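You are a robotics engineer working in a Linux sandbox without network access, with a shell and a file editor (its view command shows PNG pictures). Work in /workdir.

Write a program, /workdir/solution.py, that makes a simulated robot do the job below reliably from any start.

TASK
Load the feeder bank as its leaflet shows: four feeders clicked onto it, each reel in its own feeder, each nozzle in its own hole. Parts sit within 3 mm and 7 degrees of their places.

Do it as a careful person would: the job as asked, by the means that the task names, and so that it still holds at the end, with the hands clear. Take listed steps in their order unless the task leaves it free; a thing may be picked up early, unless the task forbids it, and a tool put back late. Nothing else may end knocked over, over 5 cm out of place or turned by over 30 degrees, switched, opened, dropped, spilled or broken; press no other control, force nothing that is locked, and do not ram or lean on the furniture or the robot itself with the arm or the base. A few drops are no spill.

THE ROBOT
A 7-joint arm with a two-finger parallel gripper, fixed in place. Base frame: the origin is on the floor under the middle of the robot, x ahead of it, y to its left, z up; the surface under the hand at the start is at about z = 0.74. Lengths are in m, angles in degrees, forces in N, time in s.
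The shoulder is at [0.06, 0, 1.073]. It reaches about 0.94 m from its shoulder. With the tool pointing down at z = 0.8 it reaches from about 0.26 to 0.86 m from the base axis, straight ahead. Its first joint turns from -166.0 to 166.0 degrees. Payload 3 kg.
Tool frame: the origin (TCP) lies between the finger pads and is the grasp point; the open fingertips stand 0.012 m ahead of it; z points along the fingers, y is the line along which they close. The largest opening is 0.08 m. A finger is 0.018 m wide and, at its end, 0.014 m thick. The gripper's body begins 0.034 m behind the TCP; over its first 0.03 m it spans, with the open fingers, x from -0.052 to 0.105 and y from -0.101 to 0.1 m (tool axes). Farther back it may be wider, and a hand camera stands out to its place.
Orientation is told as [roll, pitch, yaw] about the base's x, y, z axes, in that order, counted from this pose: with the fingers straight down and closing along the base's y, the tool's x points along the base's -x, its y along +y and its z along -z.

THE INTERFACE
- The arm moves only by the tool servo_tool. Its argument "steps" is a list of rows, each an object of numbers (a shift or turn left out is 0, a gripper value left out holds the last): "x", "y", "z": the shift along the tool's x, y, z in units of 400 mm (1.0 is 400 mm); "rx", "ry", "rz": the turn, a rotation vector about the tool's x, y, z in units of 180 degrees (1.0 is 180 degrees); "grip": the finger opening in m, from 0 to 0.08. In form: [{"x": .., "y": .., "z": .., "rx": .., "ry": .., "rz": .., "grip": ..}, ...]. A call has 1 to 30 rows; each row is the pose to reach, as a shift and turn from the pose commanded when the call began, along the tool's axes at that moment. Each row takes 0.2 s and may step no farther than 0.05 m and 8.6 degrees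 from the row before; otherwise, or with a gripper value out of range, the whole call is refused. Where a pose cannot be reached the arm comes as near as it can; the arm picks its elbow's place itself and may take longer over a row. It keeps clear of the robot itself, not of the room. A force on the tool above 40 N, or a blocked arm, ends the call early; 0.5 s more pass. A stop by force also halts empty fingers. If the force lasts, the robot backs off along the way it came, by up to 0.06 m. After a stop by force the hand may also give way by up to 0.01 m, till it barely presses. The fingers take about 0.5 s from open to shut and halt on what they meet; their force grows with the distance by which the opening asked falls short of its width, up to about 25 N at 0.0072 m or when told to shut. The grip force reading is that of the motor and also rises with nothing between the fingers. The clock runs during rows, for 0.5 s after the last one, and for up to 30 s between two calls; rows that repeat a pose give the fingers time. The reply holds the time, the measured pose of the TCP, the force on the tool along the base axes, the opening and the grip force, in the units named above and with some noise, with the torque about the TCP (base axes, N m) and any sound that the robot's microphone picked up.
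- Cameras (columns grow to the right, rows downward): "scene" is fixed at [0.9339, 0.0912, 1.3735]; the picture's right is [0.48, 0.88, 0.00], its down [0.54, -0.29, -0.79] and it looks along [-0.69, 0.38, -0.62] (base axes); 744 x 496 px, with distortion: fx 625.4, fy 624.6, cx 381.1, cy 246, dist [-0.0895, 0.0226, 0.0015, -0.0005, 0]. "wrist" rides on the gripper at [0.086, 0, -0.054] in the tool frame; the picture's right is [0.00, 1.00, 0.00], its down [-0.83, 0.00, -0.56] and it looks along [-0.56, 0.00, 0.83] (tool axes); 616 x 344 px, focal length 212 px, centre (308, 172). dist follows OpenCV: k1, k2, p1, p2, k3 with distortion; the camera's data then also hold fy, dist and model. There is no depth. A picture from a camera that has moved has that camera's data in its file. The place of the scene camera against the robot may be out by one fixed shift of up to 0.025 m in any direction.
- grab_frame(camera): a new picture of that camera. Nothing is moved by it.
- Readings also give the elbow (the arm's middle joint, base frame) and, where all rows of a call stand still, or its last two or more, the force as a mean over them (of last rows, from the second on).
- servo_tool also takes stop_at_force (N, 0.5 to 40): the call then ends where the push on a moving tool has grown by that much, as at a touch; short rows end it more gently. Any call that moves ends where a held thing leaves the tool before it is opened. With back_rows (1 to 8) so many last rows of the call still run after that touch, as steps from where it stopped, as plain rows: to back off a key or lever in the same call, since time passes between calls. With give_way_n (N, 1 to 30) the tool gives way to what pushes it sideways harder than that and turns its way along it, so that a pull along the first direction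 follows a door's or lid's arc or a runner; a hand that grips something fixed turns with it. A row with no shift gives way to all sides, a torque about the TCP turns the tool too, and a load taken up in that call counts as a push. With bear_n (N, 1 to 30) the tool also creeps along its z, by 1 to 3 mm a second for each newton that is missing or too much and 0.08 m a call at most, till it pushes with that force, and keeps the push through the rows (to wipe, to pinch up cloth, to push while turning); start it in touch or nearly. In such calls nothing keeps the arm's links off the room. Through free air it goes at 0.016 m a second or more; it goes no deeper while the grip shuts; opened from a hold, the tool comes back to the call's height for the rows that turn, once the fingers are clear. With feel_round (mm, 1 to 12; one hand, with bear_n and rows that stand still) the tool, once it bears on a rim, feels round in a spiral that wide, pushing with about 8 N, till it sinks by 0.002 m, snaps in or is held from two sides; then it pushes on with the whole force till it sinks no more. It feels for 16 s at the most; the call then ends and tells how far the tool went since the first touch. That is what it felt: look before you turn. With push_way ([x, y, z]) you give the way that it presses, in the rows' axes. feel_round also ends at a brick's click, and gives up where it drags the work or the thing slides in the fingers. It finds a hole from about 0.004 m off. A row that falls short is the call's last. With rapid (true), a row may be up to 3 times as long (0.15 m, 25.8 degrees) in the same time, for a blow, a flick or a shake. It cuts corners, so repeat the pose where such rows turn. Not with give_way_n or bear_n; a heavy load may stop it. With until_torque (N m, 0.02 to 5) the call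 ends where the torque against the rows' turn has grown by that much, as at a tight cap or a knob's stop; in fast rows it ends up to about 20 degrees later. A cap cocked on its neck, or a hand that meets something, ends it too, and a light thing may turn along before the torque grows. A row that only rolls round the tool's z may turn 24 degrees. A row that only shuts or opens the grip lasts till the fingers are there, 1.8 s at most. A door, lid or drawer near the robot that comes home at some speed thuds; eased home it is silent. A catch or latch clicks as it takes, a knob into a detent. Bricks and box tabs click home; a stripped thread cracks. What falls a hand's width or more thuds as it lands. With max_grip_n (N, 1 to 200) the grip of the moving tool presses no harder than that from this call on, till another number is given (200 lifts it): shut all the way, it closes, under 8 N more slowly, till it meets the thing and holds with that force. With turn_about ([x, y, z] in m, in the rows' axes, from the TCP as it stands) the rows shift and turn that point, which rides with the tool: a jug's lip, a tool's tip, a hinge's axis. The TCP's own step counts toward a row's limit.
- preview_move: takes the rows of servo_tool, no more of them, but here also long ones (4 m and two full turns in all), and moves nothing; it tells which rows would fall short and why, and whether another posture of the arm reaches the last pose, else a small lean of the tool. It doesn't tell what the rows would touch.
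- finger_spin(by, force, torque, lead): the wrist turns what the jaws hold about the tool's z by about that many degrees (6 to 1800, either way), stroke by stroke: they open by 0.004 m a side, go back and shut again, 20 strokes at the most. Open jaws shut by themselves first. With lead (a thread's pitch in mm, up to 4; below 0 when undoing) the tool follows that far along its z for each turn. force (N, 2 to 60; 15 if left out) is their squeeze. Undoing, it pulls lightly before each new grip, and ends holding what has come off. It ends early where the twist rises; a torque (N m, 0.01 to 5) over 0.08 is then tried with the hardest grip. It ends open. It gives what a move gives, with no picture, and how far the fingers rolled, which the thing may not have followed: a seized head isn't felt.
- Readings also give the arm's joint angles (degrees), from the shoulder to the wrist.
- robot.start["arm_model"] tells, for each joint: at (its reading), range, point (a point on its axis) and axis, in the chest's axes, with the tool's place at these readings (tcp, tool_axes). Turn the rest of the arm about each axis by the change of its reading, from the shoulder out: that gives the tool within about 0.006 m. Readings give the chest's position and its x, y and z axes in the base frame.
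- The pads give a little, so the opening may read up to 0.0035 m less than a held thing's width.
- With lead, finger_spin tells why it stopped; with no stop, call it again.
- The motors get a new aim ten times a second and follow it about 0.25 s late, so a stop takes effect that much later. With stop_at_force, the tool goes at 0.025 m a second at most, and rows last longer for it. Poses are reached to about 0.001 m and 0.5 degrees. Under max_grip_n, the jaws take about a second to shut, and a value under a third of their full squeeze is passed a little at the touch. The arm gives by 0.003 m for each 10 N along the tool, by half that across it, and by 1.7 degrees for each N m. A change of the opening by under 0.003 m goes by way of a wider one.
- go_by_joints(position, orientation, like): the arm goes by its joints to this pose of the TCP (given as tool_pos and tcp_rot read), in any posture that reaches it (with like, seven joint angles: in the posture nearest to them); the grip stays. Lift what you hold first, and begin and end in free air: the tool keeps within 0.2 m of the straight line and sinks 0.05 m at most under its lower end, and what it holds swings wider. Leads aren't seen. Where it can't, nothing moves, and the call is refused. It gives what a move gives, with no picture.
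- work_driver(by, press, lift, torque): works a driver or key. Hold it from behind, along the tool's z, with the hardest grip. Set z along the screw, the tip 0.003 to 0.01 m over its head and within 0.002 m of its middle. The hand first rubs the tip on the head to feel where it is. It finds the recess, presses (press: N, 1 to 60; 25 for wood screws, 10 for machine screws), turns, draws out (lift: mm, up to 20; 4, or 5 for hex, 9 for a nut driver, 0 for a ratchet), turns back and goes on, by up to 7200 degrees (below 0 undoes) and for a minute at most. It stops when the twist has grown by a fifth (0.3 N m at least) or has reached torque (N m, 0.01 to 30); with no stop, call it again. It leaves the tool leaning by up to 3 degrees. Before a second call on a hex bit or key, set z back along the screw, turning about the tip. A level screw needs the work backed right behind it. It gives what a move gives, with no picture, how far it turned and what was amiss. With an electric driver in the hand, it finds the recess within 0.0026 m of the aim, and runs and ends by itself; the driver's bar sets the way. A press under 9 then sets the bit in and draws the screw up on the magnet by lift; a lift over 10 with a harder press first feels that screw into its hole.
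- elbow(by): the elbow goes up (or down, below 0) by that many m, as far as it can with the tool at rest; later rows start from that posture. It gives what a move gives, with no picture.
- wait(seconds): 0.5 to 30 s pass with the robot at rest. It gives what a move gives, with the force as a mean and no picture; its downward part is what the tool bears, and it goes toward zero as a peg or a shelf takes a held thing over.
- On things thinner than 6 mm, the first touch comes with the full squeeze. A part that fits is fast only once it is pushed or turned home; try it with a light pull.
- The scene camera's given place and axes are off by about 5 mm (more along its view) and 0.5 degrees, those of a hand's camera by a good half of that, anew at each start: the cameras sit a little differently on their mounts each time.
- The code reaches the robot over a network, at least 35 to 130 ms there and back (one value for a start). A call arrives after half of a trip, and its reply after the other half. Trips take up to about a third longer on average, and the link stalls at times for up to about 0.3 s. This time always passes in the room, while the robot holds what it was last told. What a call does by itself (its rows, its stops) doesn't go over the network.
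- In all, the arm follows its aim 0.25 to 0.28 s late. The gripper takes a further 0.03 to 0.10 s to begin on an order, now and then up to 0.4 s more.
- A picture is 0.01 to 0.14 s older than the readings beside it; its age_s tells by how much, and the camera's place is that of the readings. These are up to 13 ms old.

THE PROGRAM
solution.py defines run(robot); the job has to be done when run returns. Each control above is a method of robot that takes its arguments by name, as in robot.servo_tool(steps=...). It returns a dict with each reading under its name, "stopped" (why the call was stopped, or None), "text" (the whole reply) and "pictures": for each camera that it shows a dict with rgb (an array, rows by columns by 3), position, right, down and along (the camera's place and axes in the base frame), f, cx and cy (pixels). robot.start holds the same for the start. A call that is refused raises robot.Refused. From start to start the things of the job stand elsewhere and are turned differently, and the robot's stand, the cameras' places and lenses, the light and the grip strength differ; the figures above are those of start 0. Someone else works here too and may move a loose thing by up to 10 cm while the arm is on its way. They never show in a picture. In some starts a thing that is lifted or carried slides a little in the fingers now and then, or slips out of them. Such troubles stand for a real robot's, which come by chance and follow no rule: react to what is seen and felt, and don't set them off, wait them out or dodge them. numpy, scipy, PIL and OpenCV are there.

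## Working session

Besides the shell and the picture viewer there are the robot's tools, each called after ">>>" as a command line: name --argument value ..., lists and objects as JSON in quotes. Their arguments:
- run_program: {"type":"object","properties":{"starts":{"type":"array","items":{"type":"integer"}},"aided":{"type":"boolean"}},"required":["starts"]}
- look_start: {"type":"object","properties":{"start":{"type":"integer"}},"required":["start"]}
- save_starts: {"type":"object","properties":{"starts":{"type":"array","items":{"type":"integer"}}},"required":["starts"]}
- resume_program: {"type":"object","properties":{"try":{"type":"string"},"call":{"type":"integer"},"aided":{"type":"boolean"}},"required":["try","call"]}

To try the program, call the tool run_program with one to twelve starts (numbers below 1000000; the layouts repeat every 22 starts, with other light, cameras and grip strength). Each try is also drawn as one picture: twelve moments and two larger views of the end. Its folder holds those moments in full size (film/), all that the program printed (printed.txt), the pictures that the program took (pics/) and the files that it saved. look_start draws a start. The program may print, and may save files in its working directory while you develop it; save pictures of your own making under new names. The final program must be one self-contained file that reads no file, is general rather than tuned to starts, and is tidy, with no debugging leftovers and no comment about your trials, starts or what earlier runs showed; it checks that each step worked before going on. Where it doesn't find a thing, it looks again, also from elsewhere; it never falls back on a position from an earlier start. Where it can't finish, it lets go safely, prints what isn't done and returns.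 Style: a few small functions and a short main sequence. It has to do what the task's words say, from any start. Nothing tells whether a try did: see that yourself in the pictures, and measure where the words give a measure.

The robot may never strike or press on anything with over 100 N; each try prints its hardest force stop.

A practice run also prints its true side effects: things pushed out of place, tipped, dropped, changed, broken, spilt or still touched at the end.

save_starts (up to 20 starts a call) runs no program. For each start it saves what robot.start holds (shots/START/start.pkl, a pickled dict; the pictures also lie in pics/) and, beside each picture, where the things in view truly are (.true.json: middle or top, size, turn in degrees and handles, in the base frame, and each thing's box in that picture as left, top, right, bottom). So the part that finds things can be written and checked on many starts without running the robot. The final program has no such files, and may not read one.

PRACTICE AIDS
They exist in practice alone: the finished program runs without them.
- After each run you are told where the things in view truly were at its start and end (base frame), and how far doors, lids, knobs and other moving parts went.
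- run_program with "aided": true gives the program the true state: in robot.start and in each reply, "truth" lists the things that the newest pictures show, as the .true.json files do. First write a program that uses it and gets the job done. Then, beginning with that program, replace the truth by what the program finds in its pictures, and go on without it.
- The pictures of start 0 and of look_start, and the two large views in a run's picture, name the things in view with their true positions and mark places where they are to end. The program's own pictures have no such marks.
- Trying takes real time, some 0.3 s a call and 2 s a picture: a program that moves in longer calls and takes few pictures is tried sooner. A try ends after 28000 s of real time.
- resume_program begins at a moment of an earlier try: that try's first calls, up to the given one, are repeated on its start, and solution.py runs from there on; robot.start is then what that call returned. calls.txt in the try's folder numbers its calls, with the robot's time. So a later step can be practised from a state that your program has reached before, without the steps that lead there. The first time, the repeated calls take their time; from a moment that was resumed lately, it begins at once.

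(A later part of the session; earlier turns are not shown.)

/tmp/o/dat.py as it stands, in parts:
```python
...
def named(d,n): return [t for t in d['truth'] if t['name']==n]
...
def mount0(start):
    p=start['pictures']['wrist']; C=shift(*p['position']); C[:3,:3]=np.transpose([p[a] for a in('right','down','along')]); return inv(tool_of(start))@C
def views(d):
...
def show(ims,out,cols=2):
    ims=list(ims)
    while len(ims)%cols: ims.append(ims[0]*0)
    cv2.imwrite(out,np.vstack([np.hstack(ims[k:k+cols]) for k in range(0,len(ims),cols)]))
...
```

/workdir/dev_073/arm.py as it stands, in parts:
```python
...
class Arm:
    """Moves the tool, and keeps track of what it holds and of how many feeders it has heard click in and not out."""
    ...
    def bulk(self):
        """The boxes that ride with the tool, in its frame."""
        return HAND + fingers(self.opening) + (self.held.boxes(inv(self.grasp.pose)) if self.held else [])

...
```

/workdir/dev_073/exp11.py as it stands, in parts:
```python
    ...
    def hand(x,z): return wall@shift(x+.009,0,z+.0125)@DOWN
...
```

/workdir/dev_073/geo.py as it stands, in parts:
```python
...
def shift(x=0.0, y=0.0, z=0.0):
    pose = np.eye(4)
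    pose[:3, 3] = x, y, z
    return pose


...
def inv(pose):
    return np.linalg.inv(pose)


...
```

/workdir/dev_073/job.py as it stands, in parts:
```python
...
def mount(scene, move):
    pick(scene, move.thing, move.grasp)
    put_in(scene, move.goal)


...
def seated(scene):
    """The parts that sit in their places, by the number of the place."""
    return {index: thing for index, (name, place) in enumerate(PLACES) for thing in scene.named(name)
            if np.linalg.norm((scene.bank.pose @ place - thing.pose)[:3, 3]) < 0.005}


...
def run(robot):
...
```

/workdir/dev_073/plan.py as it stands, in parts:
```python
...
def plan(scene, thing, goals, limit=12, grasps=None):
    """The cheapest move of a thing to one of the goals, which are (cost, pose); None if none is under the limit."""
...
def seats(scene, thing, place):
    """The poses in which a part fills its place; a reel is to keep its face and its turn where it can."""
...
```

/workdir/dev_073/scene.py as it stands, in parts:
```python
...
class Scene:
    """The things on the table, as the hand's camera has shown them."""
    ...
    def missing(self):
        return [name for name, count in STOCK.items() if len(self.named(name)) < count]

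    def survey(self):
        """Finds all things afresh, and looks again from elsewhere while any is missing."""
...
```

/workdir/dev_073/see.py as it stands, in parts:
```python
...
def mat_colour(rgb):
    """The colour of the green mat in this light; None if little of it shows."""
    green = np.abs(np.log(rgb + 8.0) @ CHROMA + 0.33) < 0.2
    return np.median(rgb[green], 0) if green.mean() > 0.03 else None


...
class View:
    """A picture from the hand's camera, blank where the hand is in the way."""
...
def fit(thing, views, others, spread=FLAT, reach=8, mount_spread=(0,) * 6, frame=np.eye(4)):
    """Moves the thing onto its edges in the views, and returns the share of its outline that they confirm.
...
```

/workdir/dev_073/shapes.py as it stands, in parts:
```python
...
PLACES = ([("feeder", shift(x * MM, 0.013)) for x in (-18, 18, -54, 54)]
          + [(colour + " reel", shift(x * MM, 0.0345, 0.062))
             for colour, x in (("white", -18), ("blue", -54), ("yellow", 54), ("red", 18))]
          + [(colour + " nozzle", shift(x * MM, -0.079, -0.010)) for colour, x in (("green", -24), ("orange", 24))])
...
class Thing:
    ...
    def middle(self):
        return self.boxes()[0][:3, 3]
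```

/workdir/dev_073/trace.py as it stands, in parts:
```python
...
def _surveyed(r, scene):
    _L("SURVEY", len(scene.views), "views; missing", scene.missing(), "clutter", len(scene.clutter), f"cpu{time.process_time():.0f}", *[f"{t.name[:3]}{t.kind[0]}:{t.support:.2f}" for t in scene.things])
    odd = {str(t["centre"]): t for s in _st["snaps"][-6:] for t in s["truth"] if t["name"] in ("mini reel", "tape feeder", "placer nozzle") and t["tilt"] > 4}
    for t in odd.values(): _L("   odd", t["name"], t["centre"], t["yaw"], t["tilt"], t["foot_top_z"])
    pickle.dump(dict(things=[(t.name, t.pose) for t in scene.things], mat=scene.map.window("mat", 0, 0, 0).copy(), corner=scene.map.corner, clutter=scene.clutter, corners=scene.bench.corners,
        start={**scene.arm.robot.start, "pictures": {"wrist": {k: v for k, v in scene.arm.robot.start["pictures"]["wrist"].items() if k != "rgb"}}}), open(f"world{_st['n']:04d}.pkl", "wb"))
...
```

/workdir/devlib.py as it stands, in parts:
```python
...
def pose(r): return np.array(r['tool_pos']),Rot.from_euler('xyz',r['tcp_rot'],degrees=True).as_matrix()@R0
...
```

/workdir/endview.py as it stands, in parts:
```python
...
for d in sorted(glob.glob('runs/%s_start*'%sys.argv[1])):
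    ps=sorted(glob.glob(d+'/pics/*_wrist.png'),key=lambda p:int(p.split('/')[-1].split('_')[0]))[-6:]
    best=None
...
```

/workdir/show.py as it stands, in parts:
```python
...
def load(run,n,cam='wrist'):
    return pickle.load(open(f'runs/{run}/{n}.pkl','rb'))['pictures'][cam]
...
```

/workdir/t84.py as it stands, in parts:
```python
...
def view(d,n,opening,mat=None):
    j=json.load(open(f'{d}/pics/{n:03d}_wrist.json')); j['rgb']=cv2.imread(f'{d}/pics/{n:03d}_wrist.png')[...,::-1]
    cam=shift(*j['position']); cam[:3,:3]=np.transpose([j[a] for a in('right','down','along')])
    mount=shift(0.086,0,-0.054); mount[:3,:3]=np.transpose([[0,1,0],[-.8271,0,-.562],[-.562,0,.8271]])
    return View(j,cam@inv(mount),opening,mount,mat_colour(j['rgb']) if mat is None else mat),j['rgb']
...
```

View /workdir/v.png

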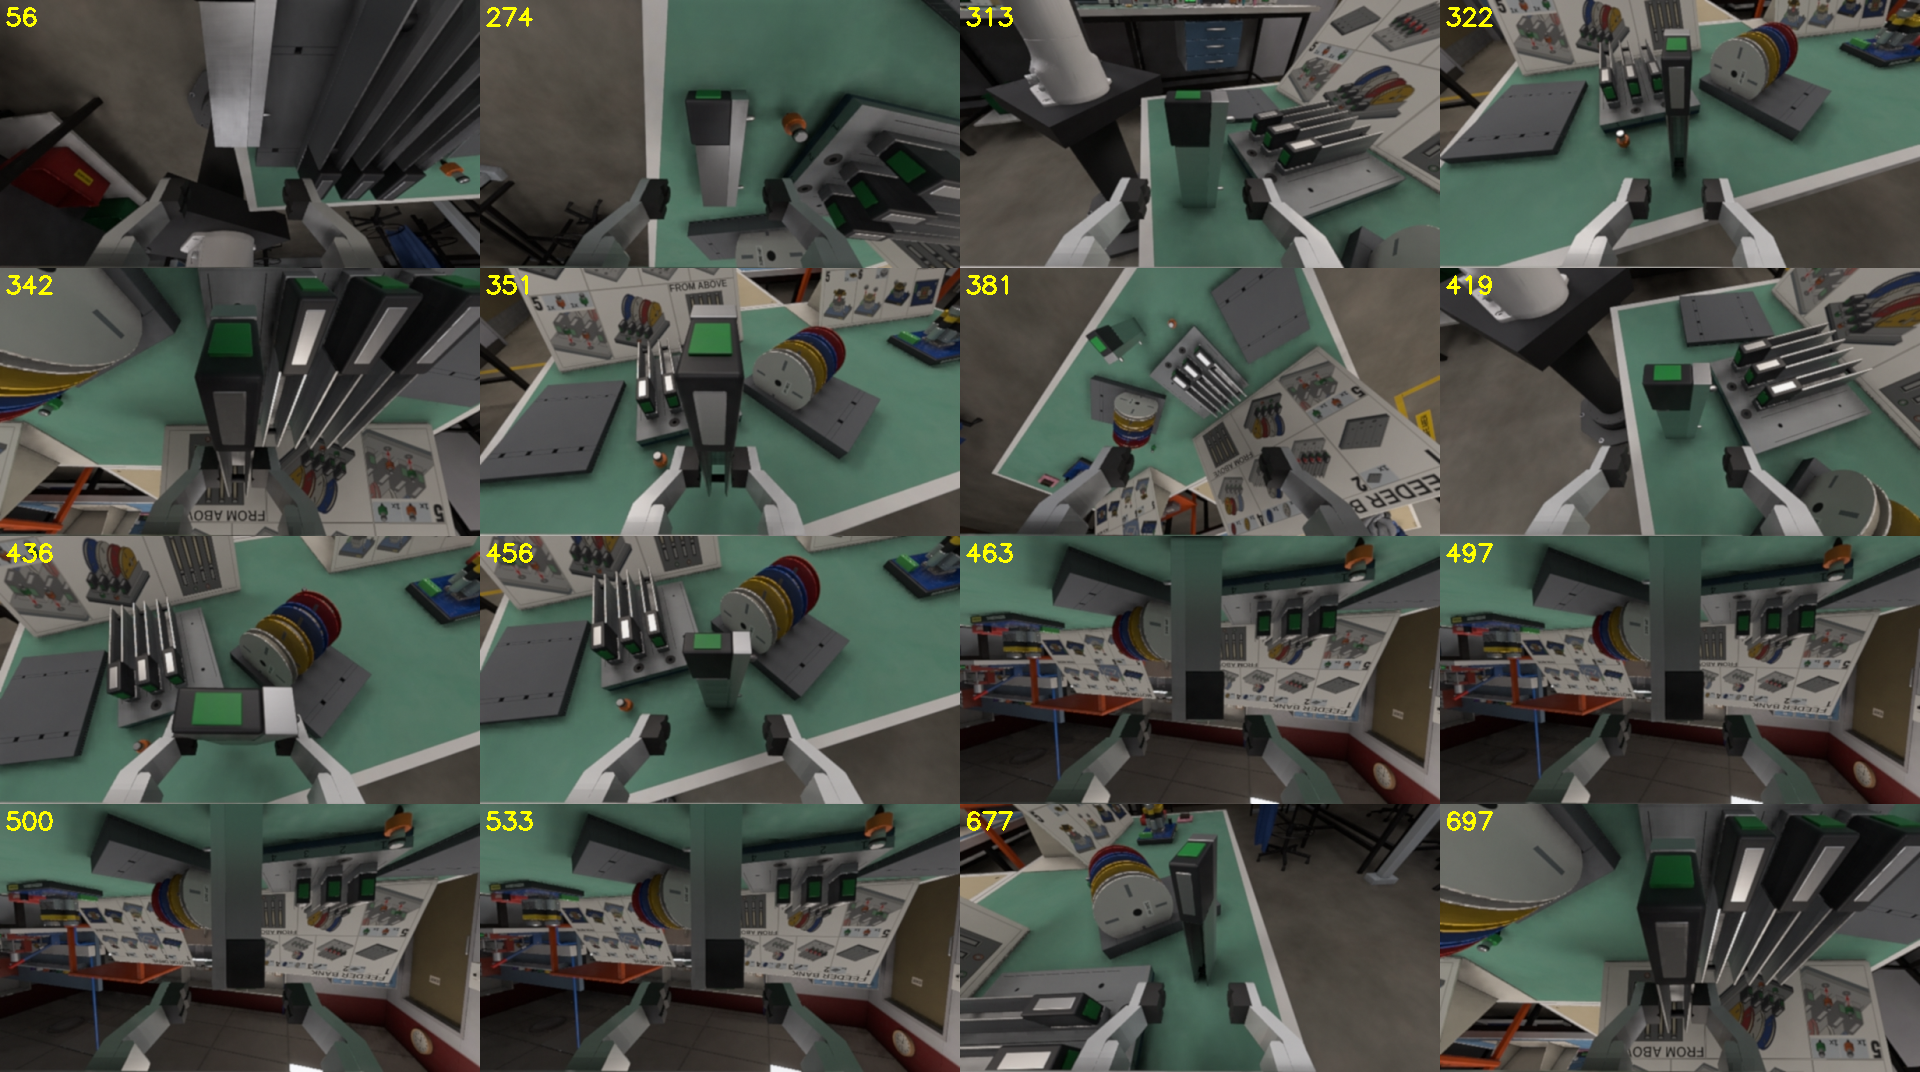

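```bash
cd /workdir; cat > t88.py <<'EOF'
from dat import *
import dat,json,types
d='runs/073_start185'
st=pickle.load(open('shots/9/start.pkl','rb'))
def pic(n):
    j=json.load(open(f'{d}/pics/{n:03d}_wrist.json')); j['rgb']=cv2.imread(f'{d}/pics/{n:03d}_wrist.png')[...,::-1]
    C=shift(*j['position']); C[:3,:3]=Rotation.from_matrix(np.transpose([j[a] for a in('right','down','along')])).as_matrix(); return j,C
arm=Arm(types.SimpleNamespace(start=st)); arm.grip=lambda *a:None; s=Scene(arm); M0=s.mount.copy()
def view(n,o=.08):
    j,C=pic(n); arm.pose=C@inv(M0)
    if s.mat is None: s.mat=mat_colour(j['rgb'])
    return View(j,arm.pose,o,s.mount,s.mat)
Q=[]; s.look_from=lambda *a:(view(n) for n in (Q.pop(0) if Q else [])); arm.unpark=lambda *a:None
def rep():
    for t in s.things: print('  ',t.name,f'{t.support:.2f}',np.round(t.middle()*1000),np.round(t.pose[2,:3],1))
Q+=[[5,8],[10,13,15,23,25,27],[30,37,44]]; s.survey(); rep()
F=sorted(s.named('feeder'),key=lambda t:-t.pose[2,2])
for t,(_,p) in zip(F,PLACES): t.pose=s.bank.pose@p
F[3].pose=shift(z=.05)@F[3].pose
for n in(342,697):
    b=Thing('bank',s.bank.pose); fit(b,[view(n,.018)],s.bulk(s.bank),(3,3,.3,.1,.1,3),5); print(n,b.support,b.in_view,(b.middle()-s.bank.middle())*1000)
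v=view(342); g=inv(F[3].pose)@v.hand; F[3].pose=shift(z=-.05)@view(351).hand@inv(g); s.suspect=F[3]
Q+=[[379,381,383,390,392,394],[397,404,410,415]]; s.survey(); rep(); print(list(seated(s)))
EOF
timeout 200 python t88.py
```

```text
   leaflet 0.68 [732. 209. 870.] [ 0. -0.  1.]
   bank 0.90 [619.  28. 751.] [0. 0. 1.]
   feeder stand 0.49 [465. 148. 746.] [ 0. -0.  1.]
   reel stand 0.62 [ 717. -169.  751.] [-0.  0.  1.]
   feeder 0.46 [497. 106. 775.] [-0.  0.  1.]
   feeder 0.41 [477. 134. 775.] [-0.  0.  1.]
   feeder 0.39 [457. 161. 775.] [-0.  0.  1.]
   feeder 0.67 [442. 244. 749.] [-1.  0.  0.]
   white reel 0.52 [ 678. -124.  793.] [-0.  0.  1.]
   blue reel 0.53 [ 742. -143.  793.] [-0.  0.  1.]
   yellow reel 0.61 [ 710. -133.  793.] [-0.  0.  1.]
   red reel 0.49 [ 774. -153.  793.] [-0.  0.  1.]
   green nozzle 0.81 [ 879. -116.  753.] [ 0. -0.  1.]
   orange nozzle 0.82 [495. -34. 755.] [-0. -0.  1.]
342 0.27362684965133666 10 [-0.5  -0.46 -0.  ]
697 0.1283375969529152 10 [-0.43  0.38 -0.  ]
   bank 0.82 [618.  28. 751.] [0. 0. 1.]
   leaflet 0.83 [733. 209. 871.] [ 0. -0.  1.]
   feeder stand 0.58 [466. 148. 746.] [-0. -0.  1.]
   reel stand 0.69 [ 717. -169.  751.] [-0.  0.  1.]
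   feeder 0.46 [640.  26. 783.] [0. 0. 1.]
   feeder 0.50 [588.  73. 784.] [0. 0. 1.]
   feeder 0.72 [ 509. -113.  815.] [-0. -1.  0.]
   white reel 0.47 [ 678. -124.  793.] [-0.  0.  1.]
   blue reel 0.51 [ 741. -143.  793.] [-0.  0.  1.]
   yellow reel 0.58 [ 709. -134.  793.] [-0.  0.  1.]
   red reel 0.46 [ 774. -152.  793.] [-0.  0.  1.]
   green nozzle 0.77 [ 879. -115.  754.] [ 0. -0.  1.]
   orange nozzle 0.72 [495. -33. 755.] [-0. -0.  1.]
   feeder 0.49 [613.  50. 786.] [-0.  0.  1.]
[0, 1, 2]
```

>>> run_program --starts '[194,195,197,198,199,200,201,202,203,204,207,218]'

```text
start 194: the program ran to its end; ended at 1030 s after 921 calls; force stops 0; side effects: none; picture: runs/075_start194/film.png
truly, at the start (base frame, m): feeder bank middle [0.256, 0.606, 0.751], turned -43.0 degrees; mini reel middle [0.469, 0.518, 0.793], turned -45.0 degrees; mini reel middle [0.421, 0.566, 0.793], turned -45.0 degrees; mini reel middle [0.493, 0.494, 0.793], turned -45.0 degrees; mini reel middle [0.445, 0.542, 0.793], turned -45.0 degrees; placer nozzle middle [0.321, 0.751, 0.756], turned -176.0 degrees; placer nozzle middle [0.577, 0.445, 0.756], turned 45.0 degrees; tape feeder middle [0.055, 0.79, 0.749], turned -25.0 degrees; tape feeder middle [0.17, 0.785, 0.772], turned -45.0 degrees; tape feeder middle [0.194, 0.761, 0.772], turned -45.0 degrees; tape feeder middle [0.218, 0.737, 0.772], turned -45.0 degrees; thumb nut middle [0.699, 0.227, 0.83], turned -45.0 degrees; finger guard middle [0.725, 0.202, 0.818], turned -45.0 degrees; drive fan middle [0.725, 0.202, 0.805], turned -45.0 degrees; thumb nut middle [0.75, 0.176, 0.83], turned -45.0 degrees; drive heat sink middle [0.725, 0.202, 0.786], turned -45.0 degrees
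truly, at the end (base frame, m): feeder bank middle [0.256, 0.606, 0.751], turned -43.0 degrees; mini reel middle [0.24, 0.667, 0.824], turned -43.0 degrees; mini reel middle [0.266, 0.643, 0.824], turned -43.0 degrees; mini reel middle [0.292, 0.618, 0.824], turned -43.0 degrees; mini reel middle [0.318, 0.594, 0.824], turned -43.0 degrees; placer nozzle middle [0.184, 0.565, 0.768], turned -137.0 degrees; placer nozzle middle [0.22, 0.532, 0.768], turned 91.0 degrees; tape feeder middle [0.252, 0.628, 0.781], turned -43.0 degrees; tape feeder middle [0.305, 0.579, 0.781], turned -43.0 degrees; tape feeder middle [0.226, 0.652, 0.781], turned -43.0 degrees; tape feeder middle [0.278, 0.603, 0.781], turned -43.0 degrees; reel stand middle [0.435, 0.508, 0.751], turned -45.0 degrees; feeder bank leaflet middle [0.469, 0.802, 0.873], turned -45.0 degrees
Looking again: the green nozzle is not where it should be.
Looking again: no feeder can be taken to its place.
The bank is loaded.

start 195: the program ran to its end; ended at 515 s after 498 calls; force stops 0; side effects: none; picture: runs/075_start195/film.png
truly, at the start (base frame, m): feeder bank middle [0.615, 0.11, 0.751], turned -44.0 degrees; mini reel middle [0.799, 0.001, 0.793], turned -48.0 degrees; mini reel middle [0.753, 0.051, 0.793], turned -48.0 degrees; mini reel middle [0.822, -0.024, 0.793], turned -48.0 degrees; mini reel middle [0.776, 0.026, 0.793], turned -48.0 degrees; placer nozzle middle [0.809, -0.124, 0.756], turned -166.0 degrees; placer nozzle middle [0.539, -0.026, 0.756], turned -48.0 degrees; tape feeder middle [0.469, 0.295, 0.772], turned -41.0 degrees; tape feeder middle [0.494, 0.273, 0.772], turned -41.0 degrees; tape feeder middle [0.52, 0.25, 0.772], turned -41.0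 degrees; tape feeder middle [0.545, 0.228, 0.772], turned -41.0 degrees
truly, at the end (base frame, m): feeder bank middle [0.615, 0.109, 0.751], turned -44.0 degrees; mini reel middle [0.599, 0.17, 0.824], turned -44.0 degrees; mini reel middle [0.624, 0.146, 0.824], turned -44.0 degrees; mini reel middle [0.65, 0.121, 0.824], turned -44.0 degrees; mini reel middle [0.676, 0.096, 0.824], turned -44.0 degrees; placer nozzle middle [0.543, 0.069, 0.768], turned -122.0 degrees; placer nozzle middle [0.578, 0.035, 0.768], turned -31.0 degrees; tape feeder middle [0.663, 0.081, 0.781], turned -44.0 degrees; tape feeder middle [0.585, 0.156, 0.781], turned -44.0 degrees; tape feeder middle [0.637, 0.106, 0.781], turned -44.0 degrees; tape feeder middle [0.611, 0.131, 0.781], turned -44.0 degrees; reel stand middle [0.765, -0.008, 0.751], turned -48.0 degrees; feeder bank leaflet middle [0.791, 0.263, 0.873], turned -45.0 degrees
The bank is loaded.

start 197: the program ran to its end; ended at 692 s after 559 calls; force stops 0; side effects: none; picture: runs/075_start197/film.png
truly, at the start (base frame, m): feeder bank middle [0.475, 0.483, 0.751], turned 0.0 degrees; mini reel middle [0.665, 0.498, 0.793], turned 0.0 degrees; mini reel middle [0.597, 0.498, 0.793], turned 0.0 degrees; mini reel middle [0.699, 0.498, 0.793], turned 0.0 degrees; mini reel middle [0.631, 0.498, 0.793], turned 0.0 degrees; placer nozzle middle [0.735, 0.411, 0.756], turned -15.0 degrees; placer nozzle middle [0.629, 0.365, 0.756], turned -101.0 degrees; tape feeder middle [0.366, 0.301, 0.749], turned 62.0 degrees; tape feeder middle [0.289, 0.49, 0.772], turned 2.0 degrees; tape feeder middle [0.323, 0.491, 0.772], turned 2.0 degrees; tape feeder middle [0.357, 0.493, 0.772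], turned 2.0 degrees; feeder stand middle [0.306, 0.491, 0.746], turned 2.0 degrees; feeder bank leaflet middle [0.475, 0.696, 0.873], turned 0.0 degrees; reel stand middle [0.648, 0.467, 0.751], turned 0.0 degrees
truly, at the end (base frame, m): feeder bank middle [0.475, 0.483, 0.751], turned 0.0 degrees; mini reel middle [0.421, 0.516, 0.824], turned 0.0 degrees; mini reel middle [0.457, 0.516, 0.824], turned 0.0 degrees; mini reel middle [0.493, 0.516, 0.824], turned 0.0 degrees; mini reel middle [0.529, 0.516, 0.824], turned 0.0 degrees; placer nozzle middle [0.452, 0.403, 0.768], turned -90.0 degrees; placer nozzle middle [0.499, 0.404, 0.768], turned -98.0 degrees; tape feeder middle [0.457, 0.496, 0.781], turned 0.0 degrees; tape feeder middle [0.529, 0.496, 0.781], turned 0.0 degrees; tape feeder middle [0.421, 0.495, 0.781], turned 0.0 degrees; tape feeder middle [0.493, 0.496, 0.781], turned 0.0 degrees; reel stand middle [0.648, 0.467, 0.751], turned 0.0 degrees
Looking again: the feeder is not where it should be.
The bank is loaded.

start 198: the program ran to its end; ended at 600 s after 548 calls; force stops 0; side effects: none; picture: runs/075_start198/film.png
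truly, at the start (base frame, m): feeder bank middle [0.365, 0.507, 0.751], turned 0.0 degrees; mini reel middle [0.594, 0.543, 0.793], turned 8.0 degrees; mini reel middle [0.527, 0.534, 0.793], turned 8.0 degrees; mini reel middle [0.628, 0.547, 0.793], turned 8.0 degrees; mini reel middle [0.561, 0.538, 0.793], turned 8.0 degrees; placer nozzle middle [0.603, 0.408, 0.756], turned 84.0 degrees; placer nozzle middle [0.326, 0.628, 0.756], turned 79.0 degrees; tape feeder middle [0.148, 0.395, 0.772], turned -1.0 degrees; tape feeder middle [0.182, 0.394, 0.772], turned -1.0 degrees; tape feeder middle [0.216, 0.394, 0.772], turned -1.0 degrees; tape feeder middle [0.25, 0.393, 0.772], turned -1.0 degrees; feeder stand middle [0.199, 0.394, 0.746], turned -1.0 degrees; feeder bank leaflet middle [0.365, 0.749, 0.873], turned 0.0 degrees
truly, at the end (base frame, m): feeder bank middle [0.365, 0.507, 0.751], turned 0.0 degrees; mini reel middle [0.311, 0.54, 0.824], turned 0.0 degrees; mini reel middle [0.347, 0.54, 0.824], turned 0.0 degrees; mini reel middle [0.383, 0.54, 0.824], turned 0.0 degrees; mini reel middle [0.419, 0.54, 0.824], turned 0.0 degrees; placer nozzle middle [0.341, 0.428, 0.768], turned 83.0 degrees; placer nozzle middle [0.389, 0.428, 0.768], turned -171.0 degrees; tape feeder middle [0.419, 0.52, 0.781], turned 0.0 degrees; tape feeder middle [0.311, 0.52, 0.781], turned 0.0 degrees; tape feeder middle [0.347, 0.52, 0.781], turned 0.0 degrees; tape feeder middle [0.383, 0.52, 0.781], turned 0.0 degrees; reel stand middle [0.582, 0.509, 0.751], turned 8.0 degrees
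Looking again: the feeder is not between the fingers.
The bank is loaded.

start 199: the program ran to its end; ended at 688 s after 617 calls; force stops 0; side effects: none; picture: runs/075_start199/film.png
truly, at the start (base frame, m): feeder bank middle [0.612, 0.143, 0.751], turned -42.0 degrees; mini reel middle [0.77, -0.011, 0.793], turned -39.0 degrees; mini reel middle [0.717, 0.031, 0.793], turned -39.0 degrees; mini reel middle [0.797, -0.032, 0.793], turned -39.0 degrees; mini reel middle [0.744, 0.01, 0.793], turned -39.0 degrees; placer nozzle middle [0.859, 0.04, 0.756], turned -168.0 degrees; placer nozzle middle [0.578, -0.054, 0.756], turned 102.0 degrees; tape feeder middle [0.429, 0.314, 0.772], turned -45.0 degrees; tape feeder middle [0.363, 0.16, 0.749], turned -143.0 degrees; tape feeder middle [0.477, 0.266, 0.772], turned -45.0 degrees; tape feeder middle [0.502, 0.03, 0.749], turned -117.0 degrees; feeder stand middle [0.465, 0.278, 0.746], turned -45.0 degrees
truly, at the end (base frame, m): feeder bank middle [0.612, 0.143, 0.751], turned -42.0 degrees; mini reel middle [0.595, 0.204, 0.824], turned -42.0 degrees; mini reel middle [0.621, 0.18, 0.824], turned -43.0 degrees; mini reel middle [0.648, 0.155, 0.824], turned -43.0 degrees; mini reel middle [0.675, 0.131, 0.824], turned -42.0 degrees; placer nozzle middle [0.541, 0.101, 0.768], turned 166.0 degrees; placer nozzle middle [0.577, 0.069, 0.768], turned 58.0 degrees; tape feeder middle [0.661, 0.117, 0.781], turned -43.0 degrees; tape feeder middle [0.608, 0.165, 0.781], turned -42.0 degrees; tape feeder middle [0.581, 0.189, 0.781], turned -42.0 degrees; tape feeder middle [0.634, 0.141, 0.781], turned -42.0 degrees; reel stand middle [0.738, -0.025, 0.751], turned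 -39.0 degrees; feeder bank leaflet middle [0.752, 0.307, 0.873], turned -45.0 degrees
The bank is loaded.

start 200: the program ran to its end; ended at 848 s after 721 calls; force stops 0; side effects: none; picture: runs/075_start200/film.png
truly, at the start (base frame, m): feeder bank middle [0.38, 0.504, 0.751], turned 178.0 degrees; mini reel middle [0.572, 0.466, 0.793], turned -2.0 degrees; mini reel middle [0.504, 0.469, 0.793], turned -2.0 degrees; mini reel middle [0.606, 0.465, 0.793], turned -2.0 degrees; mini reel middle [0.538, 0.468, 0.793], turned -2.0 degrees; placer nozzle middle [0.271, 0.481, 0.756], turned 18.0 degrees; placer nozzle middle [0.68, 0.559, 0.756], turned -74.0 degrees; tape feeder middle [0.124, 0.544, 0.772], turned -5.0 degrees; tape feeder middle [0.208, 0.341, 0.749], turned -64.0 degrees; tape feeder middle [0.192, 0.538, 0.772], turned -5.0 degrees; tape feeder middle [0.225, 0.535, 0.772], turned -5.0 degrees; reel stand middle [0.554, 0.436, 0.751], turned -2.0 degrees
truly, at the end (base frame, m): feeder bank middle [0.38, 0.504, 0.751], turned 178.0 degrees; mini reel middle [0.433, 0.466, 0.824], turned -2.0 degrees; mini reel middle [0.397, 0.467, 0.824], turned -2.0 degrees; mini reel middle [0.36, 0.468, 0.824], turned -2.0 degrees; mini reel middle [0.325, 0.469, 0.824], turned -2.0 degrees; placer nozzle middle [0.407, 0.582, 0.768], turned 11.0 degrees; placer nozzle middle [0.358, 0.584, 0.768], turned -94.0 degrees; tape feeder middle [0.326, 0.493, 0.781], turned 178.0 degrees; tape feeder middle [0.398, 0.491, 0.781], turned 178.0 degrees; tape feeder middle [0.434, 0.49, 0.781], turned 178.0 degrees; tape feeder middle [0.362, 0.492, 0.781], turned 178.0 degrees; reel stand middle [0.553, 0.436, 0.751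], turned -2.0 degrees; thumb nut middle [0.934, 0.505, 0.83], turned 0.0 degrees; finger guard middle [0.97, 0.505, 0.818], turned 0.0 degrees
Looking again: the feeder is not between the fingers.
The bank is loaded.

start 201: the program ran to its end; ended at 498 s after 474 calls; force stops 0; side effects: none; picture: runs/075_start201/film.png
truly, at the start (base frame, m): feeder bank middle [0.627, 0.027, 0.751], turned -44.0 degrees; mini reel middle [0.787, -0.083, 0.793], turned -45.0 degrees; mini reel middle [0.739, -0.035, 0.793], turned -45.0 degrees; mini reel middle [0.811, -0.107, 0.793], turned -45.0 degrees; mini reel middle [0.763, -0.059, 0.793], turned -45.0 degrees; placer nozzle middle [0.64, -0.166, 0.756], turned 99.0 degrees; placer nozzle middle [0.794, 0.023, 0.756], turned 112.0 degrees; tape feeder middle [0.406, 0.173, 0.772], turned -50.0 degrees; tape feeder middle [0.428, 0.147, 0.772], turned -50.0 degrees; tape feeder middle [0.45, 0.121, 0.772], turned -50.0 degrees; tape feeder middle [0.472, 0.095, 0.772], turned -50.0 degrees; feeder stand middle [0.439, 0.134, 0.746], turned -50.0 degrees; feeder bank leaflet middle [0.788, 0.201, 0.873], turned -45.0 degrees
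truly, at the end (base frame, m): feeder bank middle [0.627, 0.028, 0.751], turned -44.0 degrees; mini reel middle [0.611, 0.088, 0.824], turned -44.0 degrees; mini reel middle [0.637, 0.064, 0.824], turned -44.0 degrees; mini reel middle [0.663, 0.039, 0.824], turned -44.0 degrees; mini reel middle [0.688, 0.014, 0.824], turned -44.0 degrees; placer nozzle middle [0.555, -0.013, 0.768], turned 55.0 degrees; placer nozzle middle [0.589, -0.046, 0.768], turned 128.0 degrees; tape feeder middle [0.674, -0.001, 0.781], turned -44.0 degrees; tape feeder middle [0.597, 0.074, 0.781], turned -44.0 degrees; tape feeder middle [0.649, 0.024, 0.781], turned -44.0 degrees; tape feeder middle [0.623, 0.049, 0.781], turned -44.0 degrees; reel stand middle [0.753, -0.093, 0.751], turned -45.0 degrees; thumb nut middle [1.018, -0.374, 0.83], turned -45.0 degrees
The bank is loaded.

start 202: the program ran to its end; ended at 594 s after 523 calls; force stops 0; side effects: none; picture: runs/075_start202/film.png
truly, at the start (base frame, m): feeder bank middle [0.403, 0.452, 0.751], turned 127.0 degrees; mini reel middle [0.61, 0.377, 0.793], turned -45.0 degrees; mini reel middle [0.562, 0.425, 0.793], turned -45.0 degrees; mini reel middle [0.634, 0.353, 0.793], turned -45.0 degrees; mini reel middle [0.586, 0.401, 0.793], turned -45.0 degrees; placer nozzle middle [0.559, 0.227, 0.756], turned -5.0 degrees; placer nozzle middle [0.692, 0.367, 0.756], turned 140.0 degrees; tape feeder middle [0.278, 0.675, 0.772], turned -43.0 degrees; tape feeder middle [0.303, 0.652, 0.772], turned -43.0 degrees; tape feeder middle [0.327, 0.628, 0.772], turned -43.0 degrees; tape feeder middle [0.352, 0.605, 0.772], turned -43.0 degrees; feeder stand middle [0.315, 0.64, 0.746],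 turned -43.0 degrees; reel stand middle [0.576, 0.367, 0.751], turned -45.0 degrees
truly, at the end (base frame, m): feeder bank middle [0.403, 0.452, 0.751], turned 127.0 degrees; mini reel middle [0.407, 0.386, 0.824], turned -53.0 degrees; mini reel middle [0.384, 0.415, 0.824], turned -53.0 degrees; mini reel middle [0.364, 0.445, 0.824], turned -53.0 degrees; mini reel middle [0.342, 0.472, 0.824], turned -53.0 degrees; placer nozzle middle [0.481, 0.48, 0.768], turned -143.0 degrees; placer nozzle middle [0.452, 0.518, 0.768], turned -106.0 degrees; tape feeder middle [0.361, 0.487, 0.781], turned 127.0 degrees; tape feeder middle [0.426, 0.401, 0.781], turned 127.0 degrees; tape feeder middle [0.382, 0.458, 0.781], turned 127.0 degrees; tape feeder middle [0.404, 0.429, 0.781], turned 127.0 degrees; reel stand middle [0.576, 0.367, 0.751], turned -45.0 degrees; feeder bank leaflet middle [0.621, 0.623, 0.873], turned -43.0 degrees; thumb nut middle [0.841, 0.086, 0.83], turned -45.0 degrees
The bank is loaded.

start 203: the program ran to its end; ended at 1368 s after 994 calls; force stops 0; side effects: none; picture: runs/075_start203/film.png
truly, at the start (base frame, m): feeder bank middle [0.461, 0.489, 0.751], turned -2.0 degrees; mini reel middle [0.666, 0.471, 0.793], turned -4.0 degrees; mini reel middle [0.598, 0.475, 0.793], turned -4.0 degrees; mini reel middle [0.7, 0.468, 0.793], turned -4.0 degrees; mini reel middle [0.632, 0.473, 0.793], turned -4.0 degrees; placer nozzle middle [0.556, 0.305, 0.756], turned -151.0 degrees; placer nozzle middle [0.766, 0.497, 0.756], turned 139.0 degrees; tape feeder middle [0.194, 0.306, 0.749], turned -56.0 degrees; tape feeder middle [0.265, 0.476, 0.772], turned 0.0 degrees; tape feeder middle [0.299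, 0.476, 0.772], turned 0.0 degrees; tape feeder middle [0.333, 0.477, 0.772], turned 0.0 degrees
truly, at the end (base frame, m): feeder bank middle [0.46, 0.489, 0.751], turned -2.0 degrees; mini reel middle [0.408, 0.524, 0.824], turned -1.0 degrees; mini reel middle [0.443, 0.523, 0.824], turned -2.0 degrees; mini reel middle [0.48, 0.522, 0.824], turned -1.0 degrees; mini reel middle [0.516, 0.521, 0.824], turned -2.0 degrees; placer nozzle middle [0.434, 0.411, 0.768], turned -152.0 degrees; placer nozzle middle [0.766, 0.497, 0.756], turned 139.0 degrees; tape feeder middle [0.443, 0.503, 0.781], turned -2.0 degrees; tape feeder middle [0.407, 0.504, 0.781], turned -2.0 degrees; tape feeder middle [0.515, 0.5, 0.781], turned -2.0 degrees; tape feeder middle [0.479, 0.502, 0.781], turned -2.0 degrees; reel stand middle [0.647, 0.44, 0.751], turned -4.0 degrees; feeder stand middle [0.282, 0.476, 0.746], turned 0.0 degrees
Looking again: the feeder is not between the fingers.
Looking again: the feeder is not where it should be.
Looking again: the feeder does not go in.
Looking again: no orange nozzle can be taken to its place.
Looking again: no orange nozzle can be taken to its place.
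Looking again: no orange nozzle can be taken to its place.
Looking again: no orange nozzle can be taken to its place.
Not in place: orange nozzle.

start 204: the program ran to its end; ended at 559 s after 541 calls; force stops 0; side effects: none; picture: runs/075_start204/film.png
truly, at the start (base frame, m): feeder bank middle [0.366, 0.469, 0.751], turned 8.0 degrees; mini reel middle [0.568, 0.563, 0.793], turned -4.0 degrees; mini reel middle [0.5, 0.567, 0.793], turned -4.0 degrees; mini reel middle [0.602, 0.561, 0.793], turned -4.0 degrees; mini reel middle [0.534, 0.565, 0.793], turned -4.0 degrees; placer nozzle middle [0.348, 0.624, 0.756], turned -71.0 degrees; placer nozzle middle [0.481, 0.408, 0.756], turned 177.0 degrees; tape feeder middle [0.111, 0.539, 0.772], turned 2.0 degrees; tape feeder middle [0.145, 0.54, 0.772], turned 2.0 degrees; tape feeder middle [0.179, 0.541, 0.772], turned 2.0 degrees; tape feeder middle [0.213, 0.542, 0.772], turned 2.0 degrees; feeder stand middle [0.162, 0.54, 0.746], turned 2.0 degrees
truly, at the end (base frame, m): feeder bank middle [0.365, 0.469, 0.751], turned 9.0 degrees; mini reel middle [0.307, 0.493, 0.824], turned 9.0 degrees; mini reel middle [0.343, 0.499, 0.824], turned 8.0 degrees; mini reel middle [0.379, 0.504, 0.824], turned 8.0 degrees; mini reel middle [0.414, 0.509, 0.824], turned 9.0 degrees; placer nozzle middle [0.353, 0.387, 0.768], turned 8.0 degrees; placer nozzle middle [0.401, 0.394, 0.768], turned 142.0 degrees; tape feeder middle [0.417, 0.489, 0.781], turned 8.0 degrees; tape feeder middle [0.31, 0.473, 0.781], turned 8.0 degrees; tape feeder middle [0.381, 0.484, 0.781], turned 8.0 degrees; tape feeder middle [0.346, 0.479, 0.781], turned 8.0 degrees; reel stand middle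 [0.549, 0.533, 0.751], turned -4.0 degrees
The bank is loaded.

start 207: the program ran to its end; ended at 804 s after 693 calls; force stops 0; side effects: none; picture: runs/075_start207/film.png
truly, at the start (base frame, m): feeder bank middle [0.619, 0.028, 0.751], turned -43.0 degrees; mini reel middle [0.742, -0.144, 0.793], turned -17.0 degrees; mini reel middle [0.677, -0.125, 0.793], turned -17.0 degrees; mini reel middle [0.774, -0.154, 0.793], turned -17.0 degrees; mini reel middle [0.709, -0.134, 0.793], turned -17.0 degrees; placer nozzle middle [0.879, -0.117, 0.756], turned -152.0 degrees; placer nozzle middle [0.495, -0.034, 0.756], turned 57.0 degrees; tape feeder middle [0.444, 0.242, 0.753], turned -144.0 degrees; tape feeder middle [0.456, 0.161, 0.772], turned -54.0 degrees; tape feeder middle [0.476, 0.134, 0.772], turned -54.0 degrees; tape feeder middle [0.496, 0.106, 0.772], turned -54.0 degrees; reel stand middle [0.716, -0.169, 0.751], turned -17.0 degrees; feeder stand middle [0.466, 0.147, 0.746], turned -54.0 degrees
truly, at the end (base frame, m): feeder bank middle [0.618, 0.027, 0.751], turned -43.0 degrees; mini reel middle [0.6, 0.089, 0.824], turned -43.0 degrees; mini reel middle [0.627, 0.064, 0.824], turned -43.0 degrees; mini reel middle [0.654, 0.039, 0.824], turned -43.0 degrees; mini reel middle [0.68, 0.015, 0.824], turned -43.0 degrees; placer nozzle middle [0.546, -0.014, 0.768], turned -58.0 degrees; placer nozzle middle [0.581, -0.047, 0.768], turned 61.0 degrees; tape feeder middle [0.666, 0.0, 0.781], turned -43.0 degrees; tape feeder middle [0.587, 0.074, 0.781], turned -43.0 degrees; tape feeder middle [0.64, 0.025, 0.781], turned -43.0 degrees; tape feeder middle [0.613, 0.049, 0.781], turned -43.0 degrees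; reel stand middle [0.716, -0.169, 0.751], turned -17.0 degrees
Looking again: the feeder is not where it should be.
Looking again: the bank is not where it should be.
The bank is loaded.

start 218: the program ran to its end; ended at 561 s after 533 calls; force stops 0; side effects: none; picture: runs/075_start218/film.png
truly, at the start (base frame, m): feeder bank middle [0.316, 0.505, 0.751], turned 11.0 degrees; mini reel middle [0.524, 0.595, 0.793], turned -1.0 degrees; mini reel middle [0.456, 0.595, 0.793], turned -1.0 degrees; mini reel middle [0.558, 0.594, 0.793], turned -1.0 degrees; mini reel middle [0.49, 0.595, 0.793], turned -1.0 degrees; placer nozzle middle [0.469, 0.677, 0.756], turned 130.0 degrees; placer nozzle middle [0.605, 0.498, 0.756], turned -94.0 degrees; tape feeder middle [0.076, 0.525, 0.772], turned 5.0 degrees; tape feeder middle [0.109, 0.527, 0.772], turned 5.0 degrees; tape feeder middle [0.143, 0.53, 0.772], turned 5.0 degrees; tape feeder middle [0.12, 0.684, 0.749], turned -158.0 degrees; feeder stand middle [0.126, 0.529, 0.746], turned 5.0 degrees
truly, at the end (base frame, m): feeder bank middle [0.316, 0.504, 0.751], turned 11.0 degrees; mini reel middle [0.257, 0.527, 0.824], turned 11.0 degrees; mini reel middle [0.292, 0.534, 0.824], turned 11.0 degrees; mini reel middle [0.327, 0.541, 0.824], turned 11.0 degrees; mini reel middle [0.363, 0.548, 0.824], turned 11.0 degrees; placer nozzle middle [0.308, 0.422, 0.768], turned 140.0 degrees; placer nozzle middle [0.355, 0.431, 0.768], turned -175.0 degrees; tape feeder middle [0.366, 0.528, 0.781], turned 11.0 degrees; tape feeder middle [0.26, 0.507, 0.781], turned 11.0 degrees; tape feeder middle [0.331, 0.521, 0.781], turned 11.0 degrees; tape feeder middle [0.296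, 0.514, 0.781], turned 11.0 degrees; reel stand middle [0.507, 0.564, 0.751], turned -1.0 degrees
The bank is loaded.
```

```bash
cd /workdir; d=runs/075_start203; paste -d: <(grep grab $d/calls.txt | awk '{print int($2)}') <(ls $d/pics | grep wrist.png | sed 's/_wrist.png//' | sort -n | tail -n +2) | tr '\n' ' '; echo; cat > rp.py <<'EOF'
from dat import *
import dat,json,types
def mock(run):
    d='runs/'+run; st=pickle.load(open(f'shots/{int(run.split("start")[1])%22}/start.pkl','rb'))
    def pic(n):
        j=json.load(open(f'{d}/pics/{n:03d}_wrist.json')); j['rgb']=cv2.imread(f'{d}/pics/{n:03d}_wrist.png')[...,::-1]
        C=shift(*j['position']); C[:3,:3]=Rotation.from_matrix(np.transpose([j[a] for a in('right','down','along')])).as_matrix(); return j,C
    arm=Arm(types.SimpleNamespace(start=st)); arm.grip=lambda *a:None; s=Scene(arm); M0=s.mount.copy()
    def view(n,o=.08):
        j,C=pic(n); arm.pose=C@inv(M0)
        if s.mat is None: s.mat=mat_colour(j['rgb'])
        v=View(j,arm.pose,o,s.mount,s.mat); v.rgb=j['rgb']; return v
    Q=[]; s.look_from=lambda *a:(view(n) for n in (Q.pop(0) if Q else [])); arm.unpark=lambda *a:None
    N=sorted(int(f.split('/')[-1].split('_')[0]) for f in glob.glob(d+'/pics/*_wrist.png'))[1:]
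    return s,Q,N,view
def rep(s,k=''):
    print('missing',s.missing(),'clutter',len(s.clutter),[(t.name,round(t.support,2),np.round(t.middle()*1000)) for t in s.things if k in t.name])
EOF
cat > t89.py <<'EOF'
from rp import *
s,Q,N,view=mock('075_start203')
def why():
    rep(s,'nozzle')
    print([np.round(np.r_[c[:2,3],2*c[2,2]]*1000).tolist() for c in s.clutter if np.linalg.norm(c[:2,3]-[.766,.497])<.13])
    for t in s.named('orange nozzle'):
        for g in (seats(s,t,PLACES[9][1]),[(0,t.pose)]):
            m=plan(s,t,g,30); print(m and (m.cost,m.grasp.cost))
Q+=[N[:1],N[1:7],N[7:10]]; s.survey(); why()
for i in range(9):
    t=[t for t in s.named(PLACES[i][0]) if t not in seated(s).values()][0]; t.pose=s.bank.pose@PLACES[i][1]
why()
Q+=[N[-6:]]; s.survey(); why(); rep(s)
show([cv2.imread(f'runs/075_start203/pics/{n:03d}_wrist.png') for n in N[-6:]],'v.png',3)
EOF
timeout 200 python t89.py
```

```text
3:004 6:007 12:011 14:013 16:015 17:018 26:025 27:027 29:029 34:032 41:039 48:046 82:057 83:060 85:062 92:068 94:070 95:073 107:081 126:100 144:121 156:133 175:153 193:174 196:177 210:193 225:211 228:214 246:231 248:233 249:236 258:242 260:244 262:246 287:249 295:255 301:261 306:267 343:275 346:277 347:279 356:285 358:287 359:289 369:295 382:310 397:328 404:333 424:354 443:374 452:380 454:382 456:384 465:391 466:393 468:395 489:398 496:404 503:410 508:415 541:423 543:425 545:427 552:432 554:434 556:436 568:444 586:462 603:482 619:495 639:516 723:553 770:604 772:606 774:608 783:614 784:616 786:619 811:622 818:628 825:634 829:640 858:647 860:649 862:651 870:656 871:658 873:661 880:666 899:683 916:702 928:712 948:731 968:750 1011:791 1025:807 1042:826 1046:829 1062:845 1079:865 1083:868 1096:881 1113:900 1116:903 1133:922 1150:941 1154:945 1168:960 1182:977 1192:983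 1194:985 1196:987 1204:993 1205:995 1207:997 1250:1006 1252:1008 1254:1010 1263:1017 1264:1019 1266:1021 1310:1030 1312:1032 1314:1034 1323:1041 1325:1043 1326:1045 Traceback (most recent call last):
  File "/workdir/t89.py", line 9, in <module>
    Q+=[N[:1],N[1:7],N[7:10]]; s.survey(); why()
                               ~~~~~~~~^^
  File "scene", line 167, in survey
  File "scene", line 80, in sweep
dat.Trouble: the bank is not to be seen
```

View /workdir/v.png

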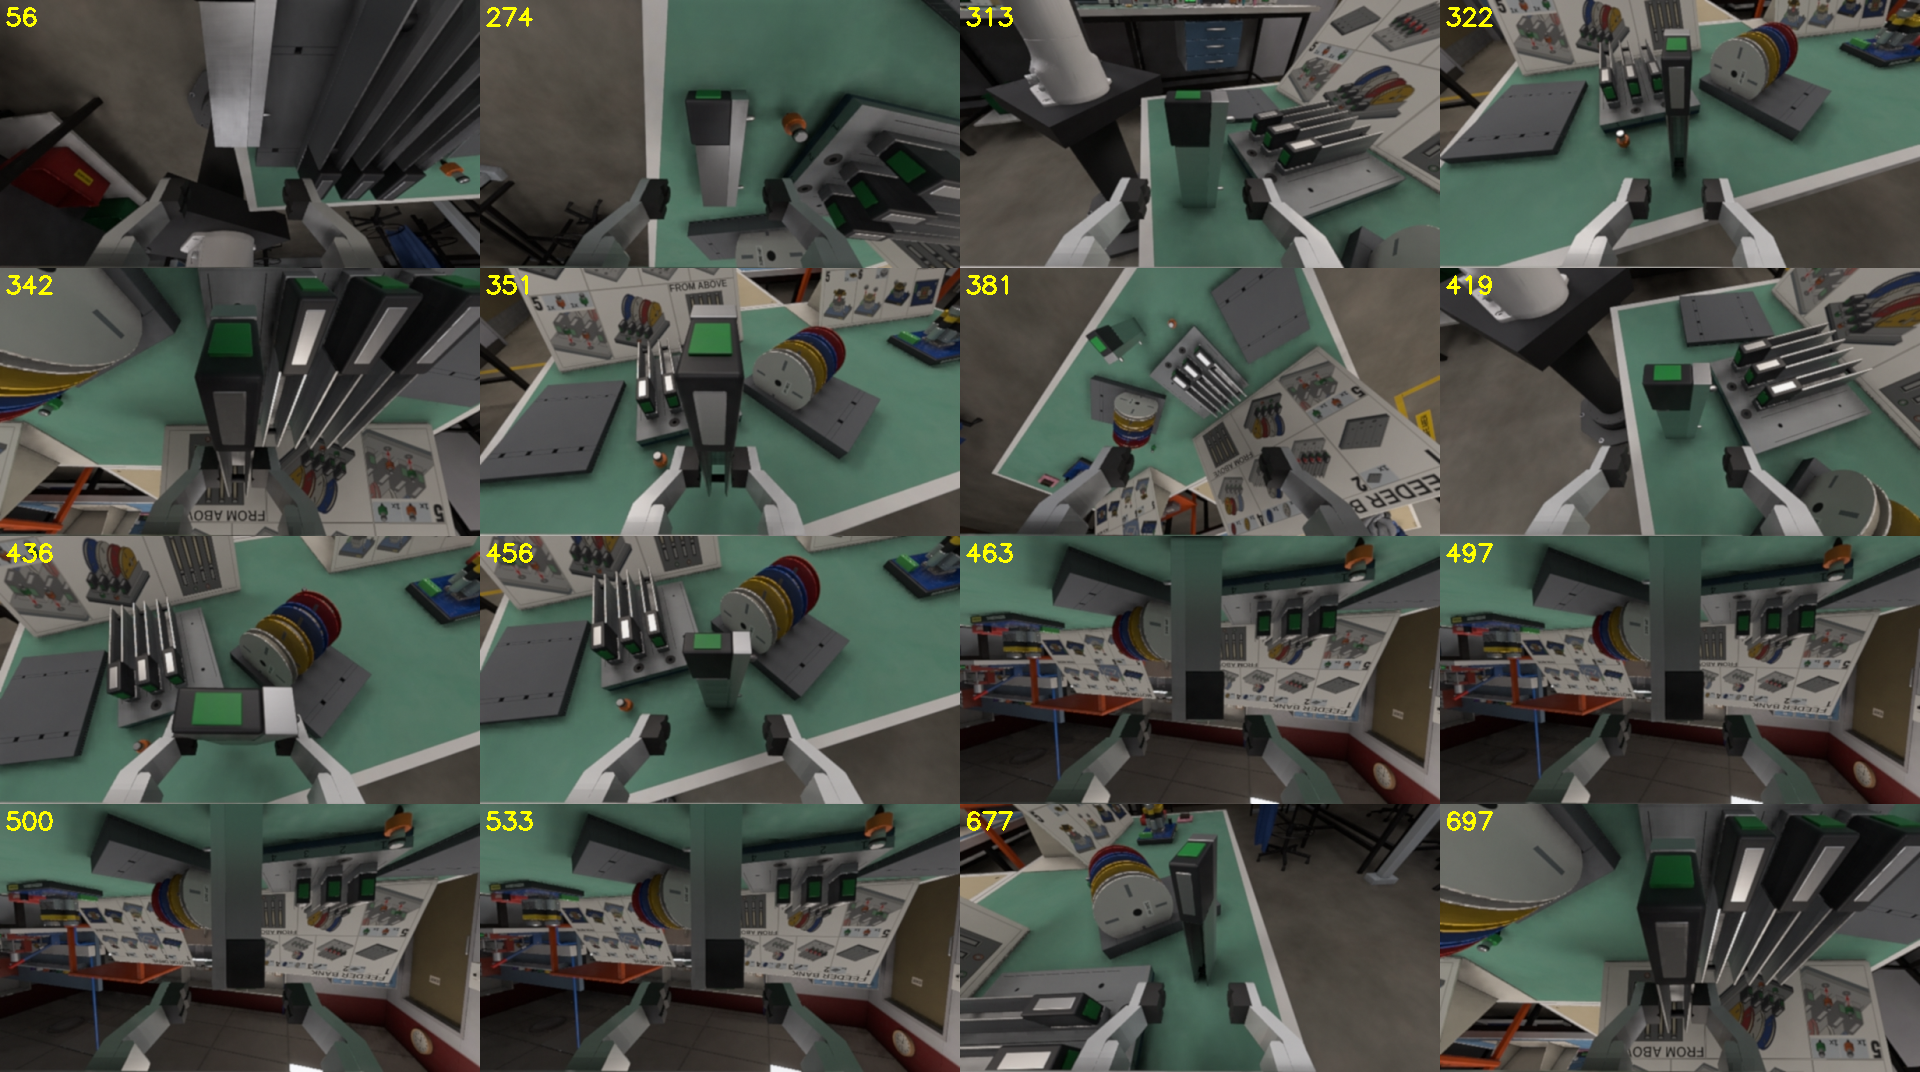

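```bash
cd /workdir; sed -i 's/Q+=\[N\[:1\],N\[1:7\],N\[7:10\]\]/Q+=[N[:3],N[3:9],N[9:12],N[12:18]]/' t89.py; timeout 200 python t89.py
```

```text
missing [] clutter 10 [('green nozzle', np.float64(0.84), array([556., 304., 753.])), ('orange nozzle', np.float64(0.44), array([769., 497., 750.]))]
[]
None
None
missing [] clutter 10 [('green nozzle', np.float64(0.84), array([434., 410., 765.])), ('orange nozzle', np.float64(0.44), array([769., 497., 750.]))]
[]
None
None
missing [] clutter 10 [('green nozzle', np.float64(0.65), array([434., 411., 765.])), ('orange nozzle', np.float64(0.78), array([766., 496., 754.]))]
[]
(np.float64(3.3258752022733216), 1.6)
(np.float64(4.259790731981669), 1.6)
missing [] clutter 10 [('bank', np.float64(0.8), array([459., 488., 750.])), ('leaflet', np.float64(0.73), array([462., 676., 870.])), ('feeder stand', np.float64(0.69), array([282., 476., 746.])), ('reel stand', np.float64(0.69), array([647., 440., 751.])), ('feeder', np.float64(0.56), array([406., 504., 783.])), ('feeder', np.float64(0.55), array([514., 500., 784.])), ('feeder', np.float64(0.53), array([478., 501., 784.])), ('feeder', np.float64(0.51), array([442., 503., 784.])), ('white reel', np.float64(0.51), array([443., 523., 823.])), ('blue reel', np.float64(0.78), array([407., 524., 823.])), ('yellow reel', np.float64(0.74), array([515., 520., 824.])), ('red reel', np.float64(0.71), array([479., 521., 824.])), ('green nozzle', np.float64(0.65), array([434., 411., 765.])), ('orange nozzle', np.float64(0.78), array([766., 496., 754.]))]
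```

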